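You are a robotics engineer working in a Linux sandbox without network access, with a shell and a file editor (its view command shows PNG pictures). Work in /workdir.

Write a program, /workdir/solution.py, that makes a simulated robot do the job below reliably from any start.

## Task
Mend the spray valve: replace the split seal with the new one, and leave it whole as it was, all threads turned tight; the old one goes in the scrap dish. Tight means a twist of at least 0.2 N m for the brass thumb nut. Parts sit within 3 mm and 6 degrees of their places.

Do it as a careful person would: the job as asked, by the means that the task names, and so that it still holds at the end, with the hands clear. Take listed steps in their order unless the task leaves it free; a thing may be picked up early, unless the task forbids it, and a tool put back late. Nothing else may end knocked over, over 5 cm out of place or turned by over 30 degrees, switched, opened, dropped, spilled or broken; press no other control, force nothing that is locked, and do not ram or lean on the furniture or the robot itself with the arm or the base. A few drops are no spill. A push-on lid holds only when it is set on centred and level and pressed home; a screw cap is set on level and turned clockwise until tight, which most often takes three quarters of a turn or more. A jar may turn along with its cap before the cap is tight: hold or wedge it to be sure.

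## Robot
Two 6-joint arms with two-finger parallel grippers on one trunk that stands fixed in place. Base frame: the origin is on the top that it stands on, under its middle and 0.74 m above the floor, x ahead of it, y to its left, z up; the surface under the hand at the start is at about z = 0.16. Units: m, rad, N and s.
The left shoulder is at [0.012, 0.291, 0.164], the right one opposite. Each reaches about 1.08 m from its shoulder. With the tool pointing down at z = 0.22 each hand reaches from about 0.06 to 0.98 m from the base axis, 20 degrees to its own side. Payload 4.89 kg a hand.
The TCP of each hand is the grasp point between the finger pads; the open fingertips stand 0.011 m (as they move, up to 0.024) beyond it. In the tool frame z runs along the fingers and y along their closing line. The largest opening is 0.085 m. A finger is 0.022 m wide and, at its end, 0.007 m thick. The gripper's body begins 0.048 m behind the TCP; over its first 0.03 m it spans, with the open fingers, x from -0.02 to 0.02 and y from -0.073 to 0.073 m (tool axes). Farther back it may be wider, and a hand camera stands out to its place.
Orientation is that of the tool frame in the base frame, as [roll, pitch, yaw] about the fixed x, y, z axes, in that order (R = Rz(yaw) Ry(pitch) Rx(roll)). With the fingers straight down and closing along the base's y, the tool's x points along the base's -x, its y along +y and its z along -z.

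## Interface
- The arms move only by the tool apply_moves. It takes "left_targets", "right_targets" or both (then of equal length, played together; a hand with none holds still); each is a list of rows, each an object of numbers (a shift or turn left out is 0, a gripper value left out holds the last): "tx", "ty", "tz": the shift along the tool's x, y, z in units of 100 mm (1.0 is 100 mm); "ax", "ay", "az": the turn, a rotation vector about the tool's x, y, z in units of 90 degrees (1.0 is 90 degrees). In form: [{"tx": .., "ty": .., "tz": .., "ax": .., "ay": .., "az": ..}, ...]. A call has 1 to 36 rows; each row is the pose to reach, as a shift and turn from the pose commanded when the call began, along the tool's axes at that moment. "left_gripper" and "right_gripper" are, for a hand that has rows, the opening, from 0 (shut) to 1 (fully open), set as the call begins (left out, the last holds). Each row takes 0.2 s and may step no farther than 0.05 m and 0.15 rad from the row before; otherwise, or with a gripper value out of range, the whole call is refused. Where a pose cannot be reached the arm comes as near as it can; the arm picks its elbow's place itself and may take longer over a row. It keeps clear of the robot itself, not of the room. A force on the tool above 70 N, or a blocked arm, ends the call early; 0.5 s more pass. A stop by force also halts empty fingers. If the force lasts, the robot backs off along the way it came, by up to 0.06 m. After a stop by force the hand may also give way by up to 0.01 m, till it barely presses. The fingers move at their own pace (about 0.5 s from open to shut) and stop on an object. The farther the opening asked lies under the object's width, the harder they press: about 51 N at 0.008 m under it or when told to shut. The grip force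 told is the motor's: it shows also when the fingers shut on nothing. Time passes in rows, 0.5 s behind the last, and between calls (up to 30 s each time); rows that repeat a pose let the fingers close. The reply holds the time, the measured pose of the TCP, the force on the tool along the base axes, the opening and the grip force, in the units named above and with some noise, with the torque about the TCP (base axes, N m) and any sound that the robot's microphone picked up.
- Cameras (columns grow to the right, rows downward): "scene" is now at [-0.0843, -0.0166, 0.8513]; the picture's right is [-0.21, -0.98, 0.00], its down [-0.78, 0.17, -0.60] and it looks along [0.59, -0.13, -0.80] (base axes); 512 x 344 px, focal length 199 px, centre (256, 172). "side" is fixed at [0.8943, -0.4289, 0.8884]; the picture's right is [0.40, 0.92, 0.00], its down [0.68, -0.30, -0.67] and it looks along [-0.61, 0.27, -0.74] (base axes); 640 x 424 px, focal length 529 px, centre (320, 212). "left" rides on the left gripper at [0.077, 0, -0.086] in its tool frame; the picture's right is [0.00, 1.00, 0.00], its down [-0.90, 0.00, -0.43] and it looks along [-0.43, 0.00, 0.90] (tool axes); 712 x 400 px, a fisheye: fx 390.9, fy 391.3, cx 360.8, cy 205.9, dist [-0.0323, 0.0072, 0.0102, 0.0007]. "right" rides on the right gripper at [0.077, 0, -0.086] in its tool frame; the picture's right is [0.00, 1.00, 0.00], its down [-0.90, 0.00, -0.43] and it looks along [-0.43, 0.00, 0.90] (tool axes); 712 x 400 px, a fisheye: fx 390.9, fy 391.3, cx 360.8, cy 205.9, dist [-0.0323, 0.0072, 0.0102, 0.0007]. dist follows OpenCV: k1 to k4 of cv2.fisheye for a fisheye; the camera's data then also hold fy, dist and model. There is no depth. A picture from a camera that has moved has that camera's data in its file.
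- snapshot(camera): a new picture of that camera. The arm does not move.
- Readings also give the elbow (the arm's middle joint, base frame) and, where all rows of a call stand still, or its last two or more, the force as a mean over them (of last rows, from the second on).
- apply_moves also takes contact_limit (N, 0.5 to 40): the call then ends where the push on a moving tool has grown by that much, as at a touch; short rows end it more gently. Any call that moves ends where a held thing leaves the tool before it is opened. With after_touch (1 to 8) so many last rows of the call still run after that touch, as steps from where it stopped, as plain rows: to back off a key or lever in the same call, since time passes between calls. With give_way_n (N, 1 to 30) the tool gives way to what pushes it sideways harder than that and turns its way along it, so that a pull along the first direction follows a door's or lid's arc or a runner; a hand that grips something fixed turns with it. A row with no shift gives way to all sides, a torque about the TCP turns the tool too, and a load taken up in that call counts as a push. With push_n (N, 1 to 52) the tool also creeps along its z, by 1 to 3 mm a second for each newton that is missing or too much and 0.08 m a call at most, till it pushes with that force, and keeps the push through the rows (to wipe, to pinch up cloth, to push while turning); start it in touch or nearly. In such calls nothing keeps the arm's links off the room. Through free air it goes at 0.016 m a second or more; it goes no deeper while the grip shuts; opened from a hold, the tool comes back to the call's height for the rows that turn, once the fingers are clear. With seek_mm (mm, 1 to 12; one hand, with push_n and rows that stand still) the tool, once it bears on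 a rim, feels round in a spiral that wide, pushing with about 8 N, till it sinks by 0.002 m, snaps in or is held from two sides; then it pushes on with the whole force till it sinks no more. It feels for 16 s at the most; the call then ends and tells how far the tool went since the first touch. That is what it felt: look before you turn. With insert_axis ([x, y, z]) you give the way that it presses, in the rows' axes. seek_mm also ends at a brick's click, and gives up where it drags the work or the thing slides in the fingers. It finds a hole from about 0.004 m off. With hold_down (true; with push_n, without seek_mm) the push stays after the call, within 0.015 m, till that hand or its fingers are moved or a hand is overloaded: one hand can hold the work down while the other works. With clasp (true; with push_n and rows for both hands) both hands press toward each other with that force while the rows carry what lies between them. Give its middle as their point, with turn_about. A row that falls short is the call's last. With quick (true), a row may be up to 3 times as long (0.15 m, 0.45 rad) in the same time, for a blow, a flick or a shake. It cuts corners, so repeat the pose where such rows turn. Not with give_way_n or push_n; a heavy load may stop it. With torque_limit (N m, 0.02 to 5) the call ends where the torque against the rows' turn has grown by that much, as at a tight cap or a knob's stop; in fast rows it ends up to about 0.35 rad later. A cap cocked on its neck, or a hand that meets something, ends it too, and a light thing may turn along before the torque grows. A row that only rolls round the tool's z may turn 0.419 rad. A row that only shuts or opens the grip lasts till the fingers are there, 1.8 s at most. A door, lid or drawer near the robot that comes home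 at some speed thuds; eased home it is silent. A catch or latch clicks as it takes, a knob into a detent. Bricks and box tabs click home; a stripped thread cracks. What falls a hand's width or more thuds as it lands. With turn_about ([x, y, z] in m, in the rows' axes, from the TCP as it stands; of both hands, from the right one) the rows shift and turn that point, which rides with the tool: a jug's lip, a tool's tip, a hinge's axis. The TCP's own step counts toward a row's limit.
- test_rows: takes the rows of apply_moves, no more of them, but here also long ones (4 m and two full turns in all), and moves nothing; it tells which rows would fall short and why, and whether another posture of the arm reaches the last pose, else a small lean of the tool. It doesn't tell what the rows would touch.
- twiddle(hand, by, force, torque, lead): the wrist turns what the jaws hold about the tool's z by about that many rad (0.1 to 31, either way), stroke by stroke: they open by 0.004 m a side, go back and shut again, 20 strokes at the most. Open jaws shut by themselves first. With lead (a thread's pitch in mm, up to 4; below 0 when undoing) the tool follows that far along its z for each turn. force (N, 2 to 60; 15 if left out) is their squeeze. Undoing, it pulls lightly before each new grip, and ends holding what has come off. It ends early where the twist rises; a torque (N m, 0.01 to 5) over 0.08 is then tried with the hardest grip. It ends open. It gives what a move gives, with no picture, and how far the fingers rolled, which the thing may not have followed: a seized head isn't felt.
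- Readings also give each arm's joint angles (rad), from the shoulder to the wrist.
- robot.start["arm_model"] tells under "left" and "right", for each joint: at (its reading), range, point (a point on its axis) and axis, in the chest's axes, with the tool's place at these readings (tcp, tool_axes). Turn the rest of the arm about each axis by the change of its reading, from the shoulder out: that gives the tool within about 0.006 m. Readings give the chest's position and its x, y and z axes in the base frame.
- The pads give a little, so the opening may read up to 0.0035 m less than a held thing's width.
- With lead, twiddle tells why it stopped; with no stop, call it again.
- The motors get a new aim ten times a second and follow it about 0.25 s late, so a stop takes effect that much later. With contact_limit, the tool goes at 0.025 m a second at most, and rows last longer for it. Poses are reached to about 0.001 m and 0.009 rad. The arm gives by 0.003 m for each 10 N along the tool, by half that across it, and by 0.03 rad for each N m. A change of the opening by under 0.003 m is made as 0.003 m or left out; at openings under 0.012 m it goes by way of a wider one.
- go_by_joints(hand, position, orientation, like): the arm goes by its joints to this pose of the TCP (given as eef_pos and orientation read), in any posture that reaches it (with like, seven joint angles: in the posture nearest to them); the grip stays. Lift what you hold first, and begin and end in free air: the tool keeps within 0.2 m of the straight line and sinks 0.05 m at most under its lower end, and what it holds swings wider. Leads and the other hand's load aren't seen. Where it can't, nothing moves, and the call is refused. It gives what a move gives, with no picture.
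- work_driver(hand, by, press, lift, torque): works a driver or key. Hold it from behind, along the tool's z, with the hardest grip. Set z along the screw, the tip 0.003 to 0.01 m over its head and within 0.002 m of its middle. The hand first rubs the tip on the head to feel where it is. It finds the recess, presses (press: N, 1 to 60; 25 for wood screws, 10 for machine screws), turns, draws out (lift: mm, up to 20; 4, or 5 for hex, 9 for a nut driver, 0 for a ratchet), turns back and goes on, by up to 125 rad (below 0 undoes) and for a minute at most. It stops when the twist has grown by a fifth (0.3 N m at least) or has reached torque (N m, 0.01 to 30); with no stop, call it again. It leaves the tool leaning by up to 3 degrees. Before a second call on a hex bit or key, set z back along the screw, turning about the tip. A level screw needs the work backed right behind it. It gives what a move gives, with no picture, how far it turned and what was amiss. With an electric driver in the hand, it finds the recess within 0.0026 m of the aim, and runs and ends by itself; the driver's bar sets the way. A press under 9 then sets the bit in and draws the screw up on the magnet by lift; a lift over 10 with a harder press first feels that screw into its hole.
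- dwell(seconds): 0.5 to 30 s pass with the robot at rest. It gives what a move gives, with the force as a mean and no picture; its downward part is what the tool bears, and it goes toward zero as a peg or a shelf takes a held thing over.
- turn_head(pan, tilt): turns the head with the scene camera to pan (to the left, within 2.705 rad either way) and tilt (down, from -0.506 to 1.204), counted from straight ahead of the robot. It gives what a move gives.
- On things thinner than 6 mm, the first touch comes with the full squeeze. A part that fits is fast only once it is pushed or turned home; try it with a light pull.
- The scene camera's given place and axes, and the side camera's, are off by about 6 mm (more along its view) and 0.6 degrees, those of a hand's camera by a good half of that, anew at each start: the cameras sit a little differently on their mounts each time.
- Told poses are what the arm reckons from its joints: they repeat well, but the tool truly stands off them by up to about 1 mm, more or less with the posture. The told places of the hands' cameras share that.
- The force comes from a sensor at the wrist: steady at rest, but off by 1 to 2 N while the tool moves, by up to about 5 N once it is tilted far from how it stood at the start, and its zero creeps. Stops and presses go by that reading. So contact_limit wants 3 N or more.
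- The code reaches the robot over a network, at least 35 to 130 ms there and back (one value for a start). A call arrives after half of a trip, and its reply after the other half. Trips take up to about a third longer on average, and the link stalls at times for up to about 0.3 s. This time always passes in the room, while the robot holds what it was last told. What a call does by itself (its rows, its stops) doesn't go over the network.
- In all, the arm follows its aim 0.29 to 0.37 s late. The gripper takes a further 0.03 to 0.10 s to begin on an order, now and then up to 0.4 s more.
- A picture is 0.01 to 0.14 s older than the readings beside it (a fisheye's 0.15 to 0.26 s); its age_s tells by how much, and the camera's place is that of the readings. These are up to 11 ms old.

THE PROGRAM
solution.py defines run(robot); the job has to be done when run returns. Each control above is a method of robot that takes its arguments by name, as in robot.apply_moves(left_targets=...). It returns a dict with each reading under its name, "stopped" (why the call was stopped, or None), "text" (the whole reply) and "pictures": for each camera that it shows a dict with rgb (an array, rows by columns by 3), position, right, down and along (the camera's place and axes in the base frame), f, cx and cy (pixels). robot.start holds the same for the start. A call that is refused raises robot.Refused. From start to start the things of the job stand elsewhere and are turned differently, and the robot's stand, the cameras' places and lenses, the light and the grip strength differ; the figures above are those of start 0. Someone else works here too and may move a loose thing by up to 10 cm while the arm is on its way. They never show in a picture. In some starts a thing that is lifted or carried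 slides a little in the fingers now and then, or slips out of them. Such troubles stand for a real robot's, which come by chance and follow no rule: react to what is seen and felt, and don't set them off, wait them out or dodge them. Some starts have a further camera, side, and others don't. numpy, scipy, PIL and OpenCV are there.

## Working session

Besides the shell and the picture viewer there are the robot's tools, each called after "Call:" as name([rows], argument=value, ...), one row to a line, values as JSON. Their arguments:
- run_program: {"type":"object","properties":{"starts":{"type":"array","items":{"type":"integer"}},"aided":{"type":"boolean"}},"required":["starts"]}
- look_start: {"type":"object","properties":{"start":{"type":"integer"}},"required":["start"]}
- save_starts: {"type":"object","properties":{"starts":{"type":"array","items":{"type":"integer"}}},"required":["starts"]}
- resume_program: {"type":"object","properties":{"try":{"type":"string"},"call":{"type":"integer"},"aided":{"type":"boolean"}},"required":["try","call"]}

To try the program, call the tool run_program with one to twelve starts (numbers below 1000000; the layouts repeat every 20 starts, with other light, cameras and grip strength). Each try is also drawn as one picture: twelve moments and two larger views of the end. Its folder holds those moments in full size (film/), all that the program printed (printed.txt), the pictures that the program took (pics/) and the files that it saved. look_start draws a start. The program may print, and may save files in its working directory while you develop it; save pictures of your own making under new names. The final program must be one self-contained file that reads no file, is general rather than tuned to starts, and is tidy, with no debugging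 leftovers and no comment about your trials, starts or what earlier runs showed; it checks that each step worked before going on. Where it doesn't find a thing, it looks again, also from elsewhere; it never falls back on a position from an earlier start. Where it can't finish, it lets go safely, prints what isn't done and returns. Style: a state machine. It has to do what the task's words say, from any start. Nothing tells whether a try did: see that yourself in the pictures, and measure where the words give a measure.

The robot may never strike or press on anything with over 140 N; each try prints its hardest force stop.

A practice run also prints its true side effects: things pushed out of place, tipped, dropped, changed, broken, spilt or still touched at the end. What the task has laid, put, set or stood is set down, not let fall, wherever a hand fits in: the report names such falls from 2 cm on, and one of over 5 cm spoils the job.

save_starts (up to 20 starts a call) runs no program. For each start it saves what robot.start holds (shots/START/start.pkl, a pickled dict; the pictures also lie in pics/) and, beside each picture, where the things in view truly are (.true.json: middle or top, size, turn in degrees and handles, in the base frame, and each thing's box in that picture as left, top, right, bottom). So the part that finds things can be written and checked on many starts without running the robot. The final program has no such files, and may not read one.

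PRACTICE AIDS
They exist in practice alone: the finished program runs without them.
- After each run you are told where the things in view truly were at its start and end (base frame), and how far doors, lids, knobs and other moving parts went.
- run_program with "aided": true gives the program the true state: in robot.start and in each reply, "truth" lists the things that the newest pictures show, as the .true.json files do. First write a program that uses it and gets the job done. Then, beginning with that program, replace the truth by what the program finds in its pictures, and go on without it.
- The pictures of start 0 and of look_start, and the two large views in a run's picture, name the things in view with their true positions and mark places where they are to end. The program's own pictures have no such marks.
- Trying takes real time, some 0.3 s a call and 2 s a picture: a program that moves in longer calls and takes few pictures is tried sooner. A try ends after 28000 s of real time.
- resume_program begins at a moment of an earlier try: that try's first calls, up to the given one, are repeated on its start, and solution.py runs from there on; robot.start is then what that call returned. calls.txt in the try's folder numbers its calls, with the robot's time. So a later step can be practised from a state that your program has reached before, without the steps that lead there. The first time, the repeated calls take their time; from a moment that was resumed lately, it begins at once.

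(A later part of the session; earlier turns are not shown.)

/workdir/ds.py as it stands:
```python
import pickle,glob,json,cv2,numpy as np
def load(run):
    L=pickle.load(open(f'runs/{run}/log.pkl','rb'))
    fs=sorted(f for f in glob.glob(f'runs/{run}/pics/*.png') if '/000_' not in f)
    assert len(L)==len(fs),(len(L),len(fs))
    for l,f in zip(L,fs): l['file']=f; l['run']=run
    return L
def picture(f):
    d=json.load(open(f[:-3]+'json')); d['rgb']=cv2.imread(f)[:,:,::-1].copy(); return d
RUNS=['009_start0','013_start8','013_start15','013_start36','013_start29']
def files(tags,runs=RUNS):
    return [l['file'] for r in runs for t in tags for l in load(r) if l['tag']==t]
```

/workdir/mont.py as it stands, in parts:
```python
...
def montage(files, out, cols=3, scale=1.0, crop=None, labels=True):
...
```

View /workdir/v/a.png

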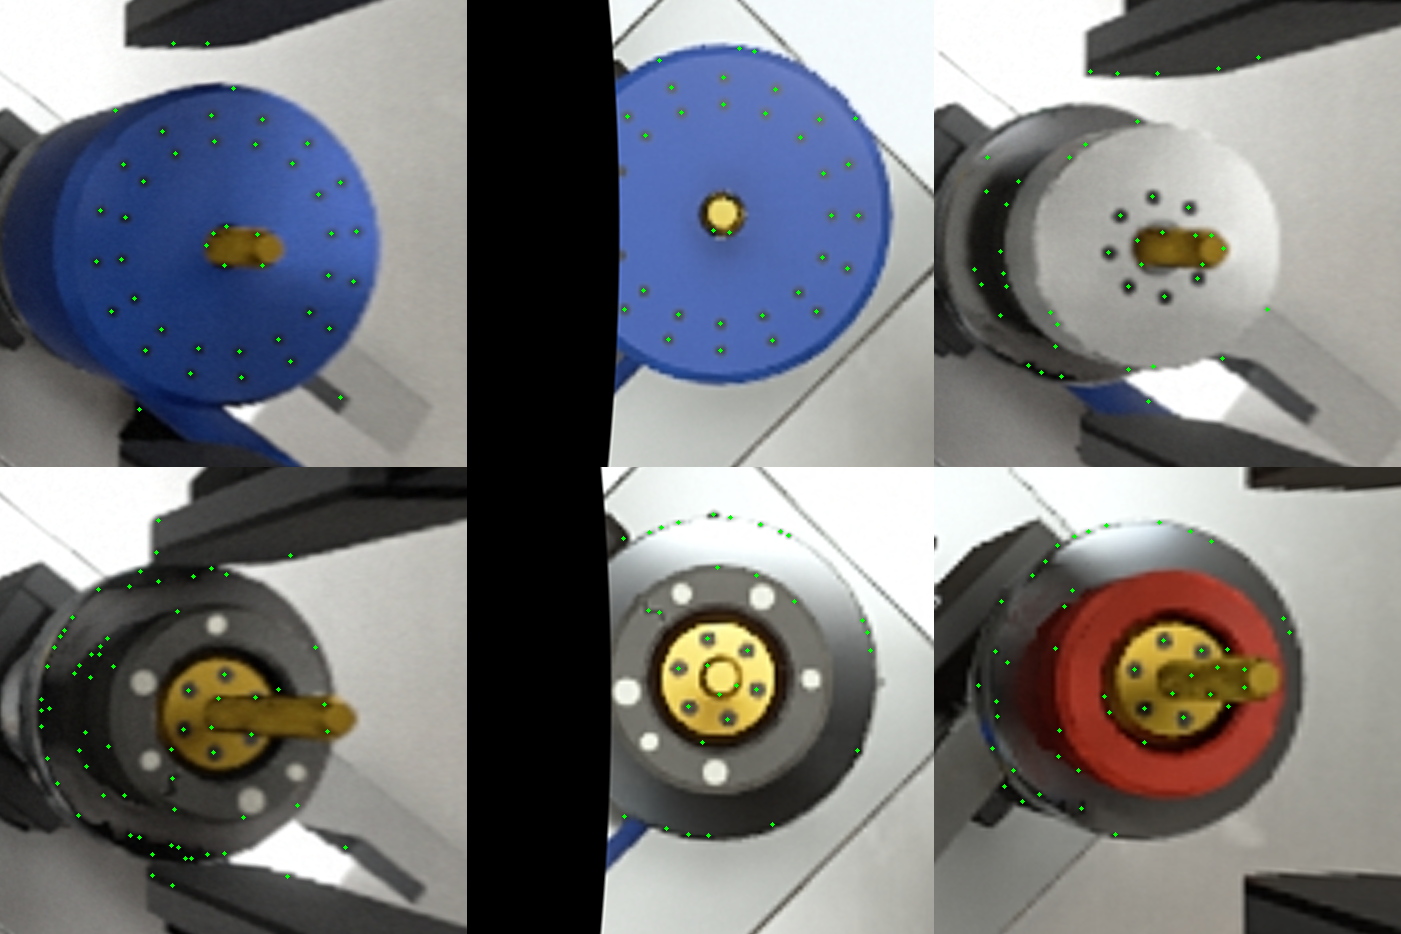

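```bash
cd /workdir; sed -i 's/14j/16j/; s#/14#/16#g; s/\*14/*16/; s/\.0177/.0163/g; s/\.0221/.0203/g; s/r>0.02)/r>0.0183)/' cal0.py; python3 cal0.py
```

```text
009_start0 [-2.42  1.13  5.07  0.63 -0.09 -0.34  0.13  0.39 -0.01 -0.58  0.19  0.19] n [25, 20, 20, 20, 25, 22, 22, 22, 22, 22]
   mean [-0.1 -0.2] [0.2 0.1] [-0.4 -0.4] [0.3 0.4] [0.2 0.3] [-0.2  0. ] [-0.1  0.5] [ 0.3 -0.6] [-0.2 -0.2] [ 0.1 -0. ] 
   sd [0.16 0.11 0.15 0.11 0.23 0.15 0.14 0.11 0.18 0.1 ]
013_start8 [-2.6  -0.67 -3.7   0.64  0.14 -0.68  0.08 -0.63 -0.07 -0.62  0.17  0.19] n [27, 24, 24, 24, 24, 23, 23, 22, 23, 23]
   mean [0.2 0.1] [-0.4  0.3] [ 0.  -0.5] [0.3 0.1] [-0.2 -0. ] [ 0.  -0.4] [-0.1 -0.5] [0.8 0.5] [-0.4 -0.1] [0.1 0.7] 
   sd [0.16 0.12 0.08 0.09 0.14 0.11 0.15 0.14 0.12 0.2 ]
013_start15 [-1.7  -2.22  9.32 -0.51  0.1   0.07  0.59  0.99  0.03 -0.15  0.14  0.01] n [20, 16, 16, 17, 17, 15, 15, 14, 15, 16]
   mean [ 0.  -0.4] [0.1 0.3] [-0.1  0.2] [ 0. -0.] [0.  0.7] [-0.3 -0.2] [0.7 0.1] [-0.1 -0.1] [0.4 0. ] [-0.6 -0.1] 
   sd [0.2  0.55 0.31 0.27 0.24 0.37 0.37 0.62 0.34 0.65]
013_start36 [ 1.19 -1.26 -2.26  0.22 -1.18 -0.29 -0.01 -0.9  -0.01  0.03  0.21  0.23] n [31, 24, 23, 25, 24, 22, 24, 23, 23, 24]
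   mean [-0.1 -0.1] [ 0.1 -0.1] [-0.   0.1] [-0.  0.] [0.3 0.1] [ 0.  -0.2] [-0.3 -0.2] [0.1 0.1] [-0.1  0.1] [0.1 0.2] 
   sd [0.1  0.08 0.13 0.07 0.14 0.09 0.12 0.11 0.13 0.14]
013_start29 [ 0.56 -0.97 -4.96  0.14 -0.44  0.1  -0.1  -0.13 -0.02  0.08  0.23  0.23] n [32, 26, 25, 25, 23, 22, 24, 24, 22, 22]
   mean [-0.3 -0.2] [-0.   0.1] [-0.2  0.2] [ 0.5 -0.3] [0.5 0.5] [ 0.1 -0.3] [-0.1 -0.2] [ 0.  -0.3] [-0.7  0.7] [0.1 0.1] 
   sd [0.09 0.1  0.09 0.09 0.16 0.15 0.12 0.15 0.17 0.16]
```

```bash
cd /workdir; python3 - <<'E'
from ds import *; from mont import montage
montage(files(['overview']),'v/a.png',2,0.9)
E
```

```text
(no output)
```

View /workdir/v/a.png

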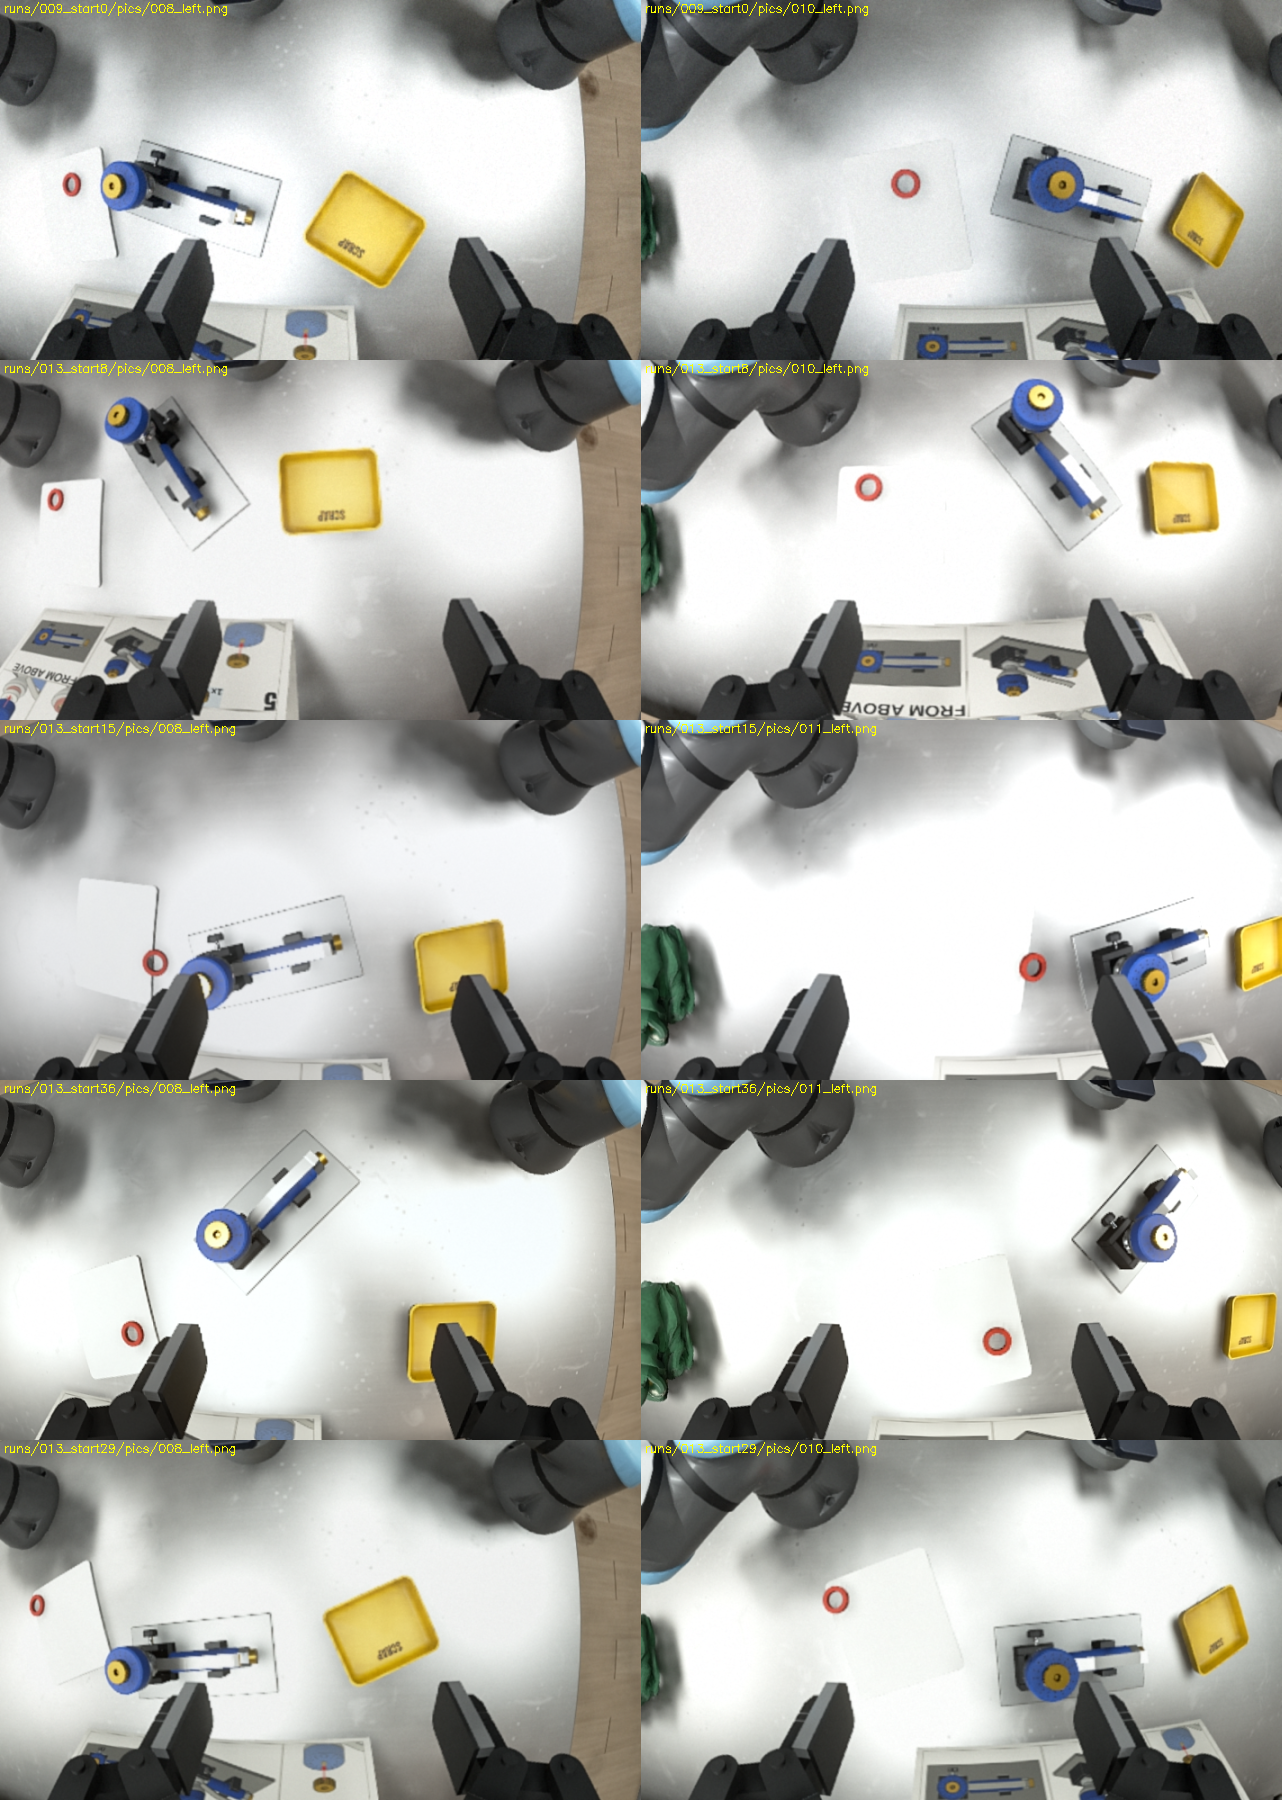

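```bash
cd /workdir; cat > vision.py <<'E'
from dataclasses import dataclass
from functools import cached_property

import cv2
import numpy as np
from scipy.ndimage import map_coordinates
from scipy.optimize import least_squares
from scipy.spatial.transform import Rotation

UP = np.array([0.0, 0.0, 1.0])


@dataclass(frozen=True)
class Shape:
    """A turned part: a cylinder with a bore, and rings of dark dots (count, radius) on top."""

    name: str
    colour: str
    radius: float
    height: float
    bore: float = 0.0
    dots: tuple = ()
    chamfer: float = 0.0


NUT = Shape("thumb nut", "brass", 0.0125, 0.012, 0.0035)
FACE = Shape("spray face", "blue", 0.026, 0.021, 0.0038, ((16, 0.0165), (16, 0.0205)), 0.0015)
DIFFUSER = Shape("diffuser", "white", 0.019, 0.009, 0.0038, ((8, 0.0074),))
OLD_SEAL = Shape("split seal", "dark", 0.017, 0.009, 0.011)
NEW_SEAL = Shape("new seal", "red", 0.017, 0.009, 0.011)
BOSS = Shape("boss", "brass", 0.0085, 0.006, 0.0, ((6, 0.006),))
STUD = Shape("stud", "brass", 0.003, 0.008, chamfer=0.0008)


def unit(v):
    return v / np.maximum(np.linalg.norm(v, axis=-1, keepdims=True), 1e-12)


def ramp(x, low, high):
    return np.clip((x - low) / (high - low), 0, 1)


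@dataclass
class Pose:
    """The middle of a part and the direction of its axis."""

    centre: np.ndarray
    axis: np.ndarray

    @property
    def tilt(self):
        return float(np.arccos(np.clip(self.axis[2], -1, 1)))

    @property
    def frame(self):
        first = unit(np.cross([0.0, 1.0, 0.0] if abs(self.axis[1]) < 0.9 else UP, self.axis))
        return np.array([first, np.cross(self.axis, first), self.axis])

    def moved(self, change):
        return Pose(self.centre + change[:3], unit(self.axis + change[3:5] @ self.frame[:2]))


class View:
    """A picture of the hand camera; mount is the camera's shift and turn against its told place."""

    def __init__(self, picture, mount):
        self.rgb = picture["rgb"].astype(np.float32)
        self.focal = np.array([picture["f"], picture["fy"]])
        self.middle = np.array([picture["cx"], picture["cy"]])
        self.dist = np.array(picture["dist"])
        self.told_eye = np.array(picture["position"])
        self.told_axes = Rotation.from_matrix([picture[k] for k in ("right", "down", "along")]).as_matrix()
        self.maps = {}
        self.remount(mount)

    def remount(self, mount):
        self.eye = self.told_eye + mount[:3] @ self.told_axes
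        self.axes = Rotation.from_rotvec(mount[3:]).as_matrix() @ self.told_axes

    def project(self, points):
        local = (points - self.eye) @ self.axes.T
        off = np.hypot(local[..., 0], local[..., 1]) + 1e-12
        angle = np.minimum(np.arctan2(off, local[..., 2]), 1.5)
        bent = angle * np.polyval([*self.dist[::-1], 1], angle**2)
        return local[..., :2] * (bent / off)[..., None] * self.focal + self.middle

    def shows(self, pixels, margin=3):
        return np.all((pixels > margin) & (pixels < np.array(self.rgb.shape[1::-1]) - 1 - margin), axis=-1)

    def flatten(self, image, corner, cells, cell, z):
        """The image as it would lie on the level plane at height z, indexed [x, y]; 0 where unseen."""
        coarse = np.maximum(cells // 8, 2)
        x, y = (np.linspace(0, (n - 1) * cell, m) + c for c, n, m in zip(corner, cells, coarse))
        pixels = self.project(np.stack(np.broadcast_arrays(x[:, None], y[None], z), -1)).astype(np.float32)
        scale = (coarse - 1) / (cells - 1)
        pixels = cv2.warpAffine(pixels, np.array([[scale[1], 0, 0], [0, scale[0], 0]]), tuple(cells[::-1]),
                                flags=cv2.INTER_LINEAR | cv2.WARP_INVERSE_MAP, borderMode=cv2.BORDER_REPLICATE)
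        return cv2.remap(image, pixels, None, cv2.INTER_LINEAR)

    @cached_property
    def balanced(self):
        """The picture without its colour cast: most of the bench is grey."""
        pixels = self.rgb[::4, ::4].reshape(-1, 3)
        plain = pixels[(pixels.min(1) > 60) & (pixels.max(1) < 245)]
        cast = np.median(plain / plain.mean(1, keepdims=True), 0) if len(plain) > 100 else np.ones(3)
        return cv2.GaussianBlur(self.rgb / cast.astype(np.float32), (0, 0), 0.7)

    def likeness(self, colour):
        """For each pixel, from 0 to 1, how much it looks like a part of this colour."""
        if colour not in self.maps:
            red, green, blue = cv2.split(self.balanced)
            total = red + green + blue + 30
            if colour == "red":
                found = ramp((red - green) / total, 0.14, 0.30)
            elif colour == "blue":
                found = ramp((blue - red) / total, 0.08, 0.20)
            elif colour == "brass":
                found = ramp((np.minimum(red, green) - blue) / total, 0.05, 0.15)
            elif colour == "dark":
                grey = 1 - ramp(np.ptp(self.balanced, axis=2) / total, 0.06, 0.12)
                around = cv2.morphologyEx(total, cv2.MORPH_CLOSE, np.ones((45, 45)))
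                found = grey * ramp(1 - total / around, 0.15, 0.45)
            else:
                found = (1 - ramp(np.ptp(self.balanced, axis=2) / total, 0.04, 0.08)) * ramp(total, 200, 350)
            self.maps[colour] = found.astype(np.float32)
        return self.maps[colour]

    @cached_property
    def dottiness(self):
        """How much each pixel looks like the middle of a small dark dot, and the picture's Laplacian."""
        smooth = cv2.GaussianBlur(np.log(self.rgb.max(2) + 10), (0, 0), 1.3)
        xx, yy, xy = (cv2.Sobel(smooth, -1, a, b) for a, b in ((2, 0), (0, 2), (1, 1)))
        return np.maximum((xx + yy) / 2 - np.hypot((xx - yy) / 2, xy), 0), xx + yy

    @cached_property
    def dots(self):
        """The middles of all small dark dots."""
        strength, bowl = self.dottiness
        peaks = (strength == cv2.dilate(strength, np.ones((3, 3)))) & (strength > 0.03)
        y, x = np.array(np.nonzero(peaks[1:-1, 1:-1])) + 1
        shift = np.stack([vertex(bowl[y, x - 1], bowl[y, x], bowl[y, x + 1]),
                          vertex(bowl[y - 1, x], bowl[y, x], bowl[y + 1, x])], -1)
        return np.stack([x, y], -1) + shift


def vertex(before, peak, after):
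    """Where a parabola through three samples peaks, counted from the middle one."""
    return np.clip((after - before) / np.maximum(2 * (2 * peak - before - after), 1e-9), -1, 1)


def sample(image, pixels):
    if image.ndim == 3:
        return np.stack([sample(image[..., k], pixels) for k in range(image.shape[2])], -1)
    return map_coordinates(image, [pixels[..., 1], pixels[..., 0]], order=1, mode="nearest")


def circle(count, phase=0.0):
    angle = phase + np.arange(count) * 2 * np.pi / count
    return np.stack([np.cos(angle), np.sin(angle), np.zeros(count)], -1)


def outline(shape, eye):
    """The edges of a part that are seen from eye (in its own axes): their points and directions, a
    direction that leads out of the part, and whether they border on the background."""
    half, edges = shape.height / 2, []
    for radius, wall in ((shape.radius, 1), (shape.bore, -1)):
        if not radius:
            continue
        outward = circle(int(np.clip(radius * 3000, 20, 48)))
        for end in (1, -1) if shape is not STUD else (1,):
            cut = shape.chamfer if wall == end == 1 else 0.0
            slope = unit(wall * outward + end * UP)
            corners = ((0, 0, wall * outward, end * UP),) if not cut else (
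                (0, cut, wall * outward, slope), (cut, 0, slope, end * UP))
            for inset, drop, *faces in corners:
                points = outward * (radius - inset) + UP * (end * half - drop)
                first, second = (np.sum(face * (eye - points), -1) > 0 for face in faces)
                keep = first != second if cut else first | second
                edges.append([a[keep] for a in (points, np.cross(UP, outward), slope, first != second)])
    away = np.hypot(*eye[:2])
    if away > 2 * shape.radius:
        for side in (1, -1):
            outward = circle(1, np.arctan2(eye[1], eye[0]) + side * np.arccos(shape.radius / away))
            heights = np.arange(-half + 0.001, half - shape.chamfer, 0.0015)[:, None]
            each = np.ones_like(heights)
            edges.append([outward * shape.radius + UP * heights, UP * each, outward * each, each[:, 0] > 0])
    points, *rest = (np.concatenate(column) for column in zip(*edges))
    path = points[:, None] + unit(eye - points)[:, None] * np.geomspace(0.0005, 0.06, 40)[:, None]
    off = np.hypot(path[..., 0], path[..., 1])
    inside = (off > shape.bore + 1e-4) & (off < shape.radius - shape.chamfer / 2 - 1e-4)
    seen = ~np.any(inside & (abs(path[..., 2]) < half - 1e-4), axis=1)
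    return points[seen], *(column[seen] for column in rest)


def match_edges(view, shape, pose, reach, by_colour):
    """Pairs points of the part's edges with edges of the picture up to reach pixels away. Gives the
    points, the normals in the picture, the pixels found, their weights and how many were sought."""
    frame = pose.frame
    points, along, outward, border = outline(shape, frame @ (view.eye - pose.centre))
    pixels, ahead, beside = (view.project(pose.centre + (points + 1e-4 * d) @ frame) for d in (0, along, outward))
    normals = unit((ahead - pixels)[:, ::-1] * [1, -1])
    normals *= np.sign(np.sum(normals * (beside - pixels), -1))[:, None]
    use = view.shows(pixels) & (border | (not by_colour))
    points, pixels, normals = points[use], pixels[use], normals[use]
    steps = np.arange(-reach - 1.5, reach + 1.6, 0.5)
    lines = pixels[:, None] + normals[:, None] * steps[:, None]
    if by_colour:
        profile = sample(view.likeness(shape.colour), lines)
        strength = (profile[:, :-4] - profile[:, 4:]) / 0.4
    else:
        profile = sample(view.balanced, lines)
        strength = np.linalg.norm(profile[:, :-4] - profile[:, 4:], axis=-1) / 40
    steps = steps[2:-2]
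    middle = strength[:, 1:-1]
    peaks = (middle >= strength[:, :-2]) & (middle > strength[:, 2:])
    merit = peaks * np.clip(middle, 0, 1.5) * np.exp(-((steps[1:-1] / reach) ** 2))
    rows, best = np.arange(len(points)), merit.argmax(1) + 1
    shift = steps[best] + 0.5 * vertex(*(strength[rows, best + k] for k in (-1, 0, 1)))
    weights = np.where(merit.max(1, initial=0) > 0, ramp(strength[rows, best], 0.3, 1.0), 0)
    return points, normals, pixels + normals * shift[:, None], weights


def match_dots(view, shape, pose, reach):
    """Like match_edges for the dots on top of the part; each dot counts once in each direction."""
    frame, top = pose.frame, UP * shape.height / 2
    points = np.zeros((0, 3))
    if shape.dots and (view.eye - pose.centre) @ pose.axis > 0.4 * np.linalg.norm(view.eye - pose.centre):
        count = shape.dots[0][0]
        turns = np.array([np.concatenate([circle(n, phase) * radius + top for n, radius in shape.dots])
                          for phase in np.arange(16) * np.pi / 8 / count])
        pixels = view.project(pose.centre + turns @ frame)
        near = view.dots[np.linalg.norm(view.dots - pixels.mean((0, 1)), axis=1) < np.ptp(pixels, axis=(0, 1)).max()]
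        if len(near):
            gaps = np.linalg.norm(pixels[:, :, None] - near, axis=-1)
            best = np.minimum(gaps.min(2), reach).sum(1).argmin()
            use = view.shows(pixels[best])
            points, found = turns[best, use], near[gaps[best, use].argmin(1)]
            weights = 2.0 * (gaps[best, use].min(1) < reach)
    if not len(points):
        return points, np.zeros((0, 2)), np.zeros((0, 2)), np.zeros(0)
    here, there = (view.project(pose.centre + (points + d) @ frame) for d in (0, 1e-3 * np.cross(UP, points)))
    return points, unit((there - here)[:, ::-1] * [1, -1]), found, weights
E
cat > t_dims.py <<'E'
from ds import *
import vision as Vn
from vision import *
import dataclasses
def calib(views,c0):
    mount=np.zeros(6); c=np.array([*c0[:2],0.1005])
    obs=[]
    for v in views:
        best=None
        for dz in np.arange(-.012,.0121,.002):
            z=0.111+dz
            f=v.flatten(cv2.dilate(np.minimum(v.dottiness[0],.15)*cv2.blur(v.likeness('blue'),(7,7)),np.ones((1,1))),c[:2]-.04,np.array([161,161]),.0005,z)
            g=np.arange(-45,46)*.0005; r=np.hypot(g[:,None],g); a=np.arctan2(g,g[:,None])
            K=sum(np.exp(-((r-R)/.0007)**2) for _,R in FACE.dots)
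            m=np.hypot(cv2.filter2D(f,-1,K*np.cos(16*a)),cv2.filter2D(f,-1,K*np.sin(16*a)))+cv2.filter2D(f,-1,K)
            i=np.unravel_index(m.argmax(),m.shape)
            if best is None or m.max()>best[0]: best=(m.max(),np.r_[c[:2]-.04+np.array(i)*.0005,z-.0105])
        obs.append(match_dots(v,FACE,Pose(best[1],UP),2.5))
    def res(x):
        out=[]
        for v,(P,n,q,w) in zip(views,obs):
            v.remount(x[:6]); out.append(w*np.sum(n*(v.project(np.r_[x[6:8],.1005]+P)-q),1))
        return np.r_[np.concatenate(out),x[:3]/.005,x[3:6]/.006]
    x=np.r_[mount,c[:2]]
    x=least_squares(res,x,x_scale=1e-3,loss='soft_l1').x
    for it in range(2):
        res(x); obs=[match_dots(v,FACE,Pose(np.r_[x[6:8],.1005],UP),2.5) for v in views]
        x=least_squares(res,x,x_scale=1e-3,loss='soft_l1').x
    r=res(x); print('  mount',np.round(x[:3]*1e3,2),np.round(x[3:6]*100,2),np.round(x[6:]*1e3,2),[int((o[3]>0).sum()) for o in obs],'rms',np.round(np.sqrt(np.mean(r[r!=0]**2))/2,2))
    return x[:6]
if __name__=='__main__':
    M={}
    for run in RUNS:
        L=[l for l in load(run) if l['tag']=='cal']; V=[View(picture(l['file']),np.zeros(6)) for l in L]
        c0=np.array(L[-1]['truth']['spray face']['centre'])
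        M[run]=calib(V,c0)
        for sub in ((4,5,6,8),(0,4,5,6,8),(2,3,4,6,8)):
            for v in V: v.remount(np.zeros(6))
            calib([V[i] for i in sub],c0)
        print()
    pickle.dump(M,open('mounts.pkl','wb'))
E
time python3 t_dims.py
```

```text
  mount [-2.44  1.11  5.07] [ 0.65 -0.1  -0.33] [ 271.13 -114.63] [25, 20, 18, 20, 29, 26, 27, 25, 25, 26] rms 0.41
  mount [-2.83  0.93  5.04] [ 0.83 -0.34 -0.21] [ 271.16 -114.72] [29, 26, 26, 25] rms 0.37
  mount [-2.97  1.14  4.9 ] [ 0.68 -0.43 -0.07] [ 271.17 -114.7 ] [25, 29, 26, 26, 25] rms 0.36
  mount [-2.56  1.1   4.89] [ 0.7  -0.17 -0.36] [ 271.08 -114.62] [18, 20, 29, 26, 25] rms 0.41

  mount [-2.6  -0.66 -3.75] [ 0.65  0.13 -0.64] [ 127.09 -129.66] [30, 23, 23, 24, 29, 26, 26, 26, 26, 25] rms 0.47
  mount [-3.12 -0.97 -3.65] [ 0.77 -0.12 -0.07] [ 127.13 -129.62] [29, 26, 26, 26] rms 0.46
  mount [-2.55 -1.03 -3.59] [ 0.8   0.18 -0.8 ] [ 127.14 -129.62] [30, 29, 25, 27, 26] rms 0.39
  mount [-2.6  -0.63 -3.73] [ 0.57  0.19 -0.89] [ 127.09 -129.54] [23, 24, 29, 26, 26] rms 0.37

  mount [-1.71 -2.32  9.47] [-0.44  0.06  0.24] [339.59 -17.07] [26, 21, 21, 22, 28, 24, 25, 25, 25, 25] rms 0.34
  mount [-1.68 -2.82  9.53] [-0.09  0.05  0.02] [339.63 -17.04] [28, 24, 25, 25] rms 0.36
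  mount [-1.96 -2.5   9.27] [-0.34 -0.11  0.3 ] [339.64 -17.  ] [26, 28, 24, 25, 25] rms 0.37
  mount [-1.8  -2.68  9.42] [-0.16  0.    0.28] [339.59 -17.04] [21, 22, 28, 25, 25] rms 0.34

  mount [ 1.15 -1.19 -2.18] [ 0.16 -1.2  -0.31] [239.98   6.11] [31, 24, 23, 25, 30, 25, 26, 25, 24, 26] rms 0.33
  mount [ 0.82 -1.34 -2.15] [ 0.24 -1.4  -0.3 ] [239.96   6.15] [30, 25, 26, 24] rms 0.43
  mount [ 0.7  -1.24 -2.21] [ 0.17 -1.47 -0.18] [239.96   6.16] [31, 30, 25, 26, 24] rms 0.38
  mount [ 0.86 -1.33 -2.11] [ 0.24 -1.38 -0.43] [239.97   6.13] [23, 25, 30, 26, 24] rms 0.38

  mount [ 0.51 -0.94 -4.96] [ 0.13 -0.48  0.1 ] [ 315.91 -115.13] [32, 25, 25, 24, 31, 26, 26, 26, 25, 26] rms 0.47
  mount [-0.04 -1.15 -4.71] [ 0.32 -0.86 -0.25] [ 315.98 -115.11] [31, 26, 26, 25] rms 0.57
  mount [-0.76 -0.88 -4.96] [ 0.13 -1.25  0.55] [ 315.98 -115.07] [32, 31, 26, 26, 25] rms 0.51
  mount [-0.14 -1.13 -5.11] [ 0.31 -0.87 -0.23] [ 315.9  -115.12] [25, 24, 31, 26, 25] rms 0.54

real	0m16.792s
user	0m15.523s
sys	0m0.448s
```

```bash
cd /workdir; cat >> vision.py <<'E'


def misses(view, pose, match):
    points, normals, found, weights = match
    return weights * np.sum(normals * (view.project(pose.centre + points @ pose.frame) - found), -1)


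def refine(views, shape, pose, passes, free=5):
    """Moves the pose till the part's edges and dots lie on those of the pictures. A pass is a reach in
    pixels and whether to go by colour; free is 2 (level shifts), 3 (all shifts) or 5 (tilts too)."""
    usual = np.array([0.005, 0.005, 0.005, 0.15, 0.15])
    for reach, by_colour in passes:
        matches = [(v, match_edges(v, shape, pose, reach, by_colour)) for v in views]
        matches += [(v, match_dots(v, shape, pose, reach)) for v in views if not by_colour]

        def errors(change, pose=pose, matches=matches):
            moved = pose.moved(usual * np.pad(change, (0, 5 - free)))
            return np.concatenate([misses(v, moved, m) for v, m in matches] + [change])

        change = least_squares(errors, np.zeros(free), loss="cauchy", f_scale=reach / 3, max_nfev=12).x
        pose = pose.moved(usual * np.pad(change, (0, 5 - free)))
    return pose
E
cat > t_dims2.py <<'E'
from ds import *
from vision import *
import vision, dataclasses
M=pickle.load(open('mounts.pkl','rb'))
def draw(v,shape,pose,S=5,R=None):
    c=v.project(pose.centre); R=R or int(shape.radius/np.linalg.norm(pose.centre-v.eye)*391*1.5+6)
    A=np.array([[280/(2*R),0,140-c[0]*280/(2*R)],[0,280/(2*R),140-c[1]*280/(2*R)]])
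    im=cv2.warpAffine(v.rgb.astype(np.uint8),A,(280,280),flags=cv2.INTER_CUBIC)[:,:,::-1].copy()
    for m,col in ((match_edges(v,shape,pose,1.5,False),(0,255,0)),(match_dots(v,shape,pose,1.5),(255,0,255))):
        p=v.project(pose.centre+m[0]@pose.frame)@A[:,:2].T+A[:,2]
        for q,w in zip(p,m[3]): cv2.circle(im,tuple(np.round(q*16).astype(int)),16,col if w>.3 else (0,0,255),-1,cv2.LINE_AA,4)
    return im
def sheet(ims,out,cols=5):
    while len(ims)%cols: ims.append(ims[0]*0)
    cv2.imwrite(out,np.vstack([np.hstack(ims[i:i+cols]) for i in range(0,len(ims),cols)]))
NAMES={'brass thumb nut':NUT,'spray face':FACE,'diffuser':DIFFUSER,'new seal':NEW_SEAL,'split seal':OLD_SEAL}
if __name__=='__main__':
  ims=[]
  for name,shape in list(NAMES.items())[:4]:
    sets=[]
    for run in RUNS:
        L={l['tag']:l for l in load(run)}
        tags=[t+name for t in ('high_','hover_','around_')]
        if any(name not in L[t]['truth'] for t in tags): continue
        T=[L[t]['truth'][name] for t in tags]
        if np.ptp([t['centre'] for t in T],axis=0).max()>.0011 or T[0]['tilt'] or T[0]['centre'][2]>.02 or (run=='013_start29' and name=='spray face'): continue
        V=[View(picture(L[t]['file']),M[run]) for t in tags]
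        p=refine(V,shape,Pose(np.array(T[0]['centre']),UP),[(4,False),(2,False),(1.5,False)])
        print(name,run,np.round(p.centre*1e3,2),T[0]['centre'],'tilt',round(np.degrees(p.tilt),1))
        sets.append((V,p))
        if len(sets)<=2 : ims+=[draw(v,shape,p) for v in V]
    # radial residual by ring
    rows={}
    for V,p in sets:
        for v in V:
            for m in (match_edges(v,shape,p,1.5,False),match_dots(v,shape,p,1.5)):
                if not len(m[0]): continue
                P=m[0]; rad=unit(P*[1,1,0]); W=p.centre+P@p.frame
                g=np.sum(m[1]*(v.project(W+1e-3*rad@p.frame)-v.project(W)),1); gz=np.sum(m[1]*(v.project(W+1e-3*p.axis)-v.project(W)),1); e=np.sum(m[1]*(m[2]-v.project(W)),1)
                for a,b,c,d,w in zip(P,g,gz,e,m[3]):
                    if w>.5: rows.setdefault((round(np.hypot(*a[:2])*1e3,1),round(a[2]*1e3,1)),[]).append((b,c,d))
    for k,r in sorted(rows.items()):
        r=np.array(r)
        if len(r)>40: s=least_squares(lambda x:np.r_[r[:,:2]@x-r[:,2],x[1]],[0,0],loss='cauchy',f_scale=.3); print('    ring',k,len(r),'dr,dz',np.round(s.x,2),'sd',round(1.48*np.median(abs(s.fun)),2))
  sheet(ims,'v/a.png',6)
E
time python3 t_dims2.py
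```

```text
brass thumb nut 009_start0 [ 261.01 -322.57   13.1 ] [0.261, -0.323, 0.014] tilt 3.1
brass thumb nut 013_start8 [ 201.56 -254.38   12.74] [0.201, -0.253, 0.014] tilt 2.9
brass thumb nut 013_start15 [ 266.98 -141.3    12.9 ] [0.266, -0.142, 0.014] tilt 3.6
brass thumb nut 013_start36 [ 287.75 -164.19   13.23] [0.287, -0.164, 0.014] tilt 3.1
    ring (np.float64(3.5), np.float64(-6.0)) 57 dr,dz [ 0.45 -0.03] sd 0.43
    ring (np.float64(3.5), np.float64(6.0)) 210 dr,dz [ 0.07 -0.1 ] sd 0.99
    ring (np.float64(12.5), np.float64(-6.0)) 72 dr,dz [-0.14  0.36] sd 0.66
    ring (np.float64(12.5), np.float64(6.0)) 395 dr,dz [-0.08  0.02] sd 0.67
spray face 009_start0 [ 364.72 -306.58   17.68] [0.364, -0.307, 0.018] tilt 0.3
spray face 013_start8 [ 304.6  -256.69   17.83] [0.305, -0.256, 0.018] tilt 0.4
spray face 013_start15 [ 255.68 -225.21   18.13] [0.255, -0.226, 0.018] tilt 0.2
spray face 013_start36 [ 306.42 -247.03   18.27] [0.306, -0.246, 0.018] tilt 0.1
    ring (np.float64(3.8), np.float64(-10.5)) 78 dr,dz [-0.03  0.03] sd 0.41
    ring (np.float64(3.8), np.float64(10.5)) 233 dr,dz [-0.4 -0.1] sd 0.35
    ring (np.float64(16.5), np.float64(10.5)) 180 dr,dz [0.01 0.02] sd 0.18
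    ring (np.float64(20.5), np.float64(10.5)) 172 dr,dz [0.01 0.02] sd 0.18
    ring (np.float64(26.0), np.float64(-10.5)) 124 dr,dz [-0.05  0.98] sd 0.26
    ring (np.float64(26.0), np.float64(9.0)) 270 dr,dz [-0.06 -0.78] sd 0.32
diffuser 009_start0 [ 351.24 -224.55   12.26] [0.351, -0.225, 0.013] tilt 1.9
diffuser 013_start8 [ 302.34 -341.92   12.55] [0.302, -0.341, 0.013] tilt 2.4
diffuser 013_start36 [ 407.1  -224.44   12.88] [0.407, -0.223, 0.013] tilt 1.3
diffuser 013_start29 [ 328.82 -314.23   12.76] [0.329, -0.314, 0.013] tilt 1.0
    ring (np.float64(3.8), np.float64(-4.5)) 88 dr,dz [ 0.29 -0.44] sd 0.43
    ring (np.float64(3.8), np.float64(4.5)) 218 dr,dz [-0.27 -0.48] sd 0.72
    ring (np.float64(7.4), np.float64(4.5)) 73 dr,dz [0.33 0.56] sd 0.3
    ring (np.float64(19.0), np.float64(-4.5)) 101 dr,dz [0.36 0.71] sd 0.31
    ring (np.float64(19.0), np.float64(4.5)) 421 dr,dz [ 0.07 -0.15] sd 0.61
new seal 009_start0 [ 270.32 -271.33   11.6 ] [0.27, -0.272, 0.013] tilt 1.2
new seal 013_start8 [ 198.86 -323.73   11.86] [0.199, -0.323, 0.013] tilt 1.4
new seal 013_start36 [ 361.8  -155.27   11.98] [0.362, -0.155, 0.013] tilt 1.0
new seal 013_start29 [ 235.51 -363.09   11.96] [0.235, -0.363, 0.013] tilt 1.0
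    ring (np.float64(11.0), np.float64(-4.5)) 220 dr,dz [-0.32  1.75] sd 0.37
    ring (np.float64(11.0), np.float64(4.5)) 365 dr,dz [-0.21 -0.28] sd 0.75
    ring (np.float64(17.0), np.float64(-4.5)) 145 dr,dz [0.36 1.7 ] sd 0.31
    ring (np.float64(17.0), np.float64(4.5)) 443 dr,dz [ 0.34 -0.58] sd 0.43
real	0m3.020s
user	0m3.019s
sys	0m0.151s
```

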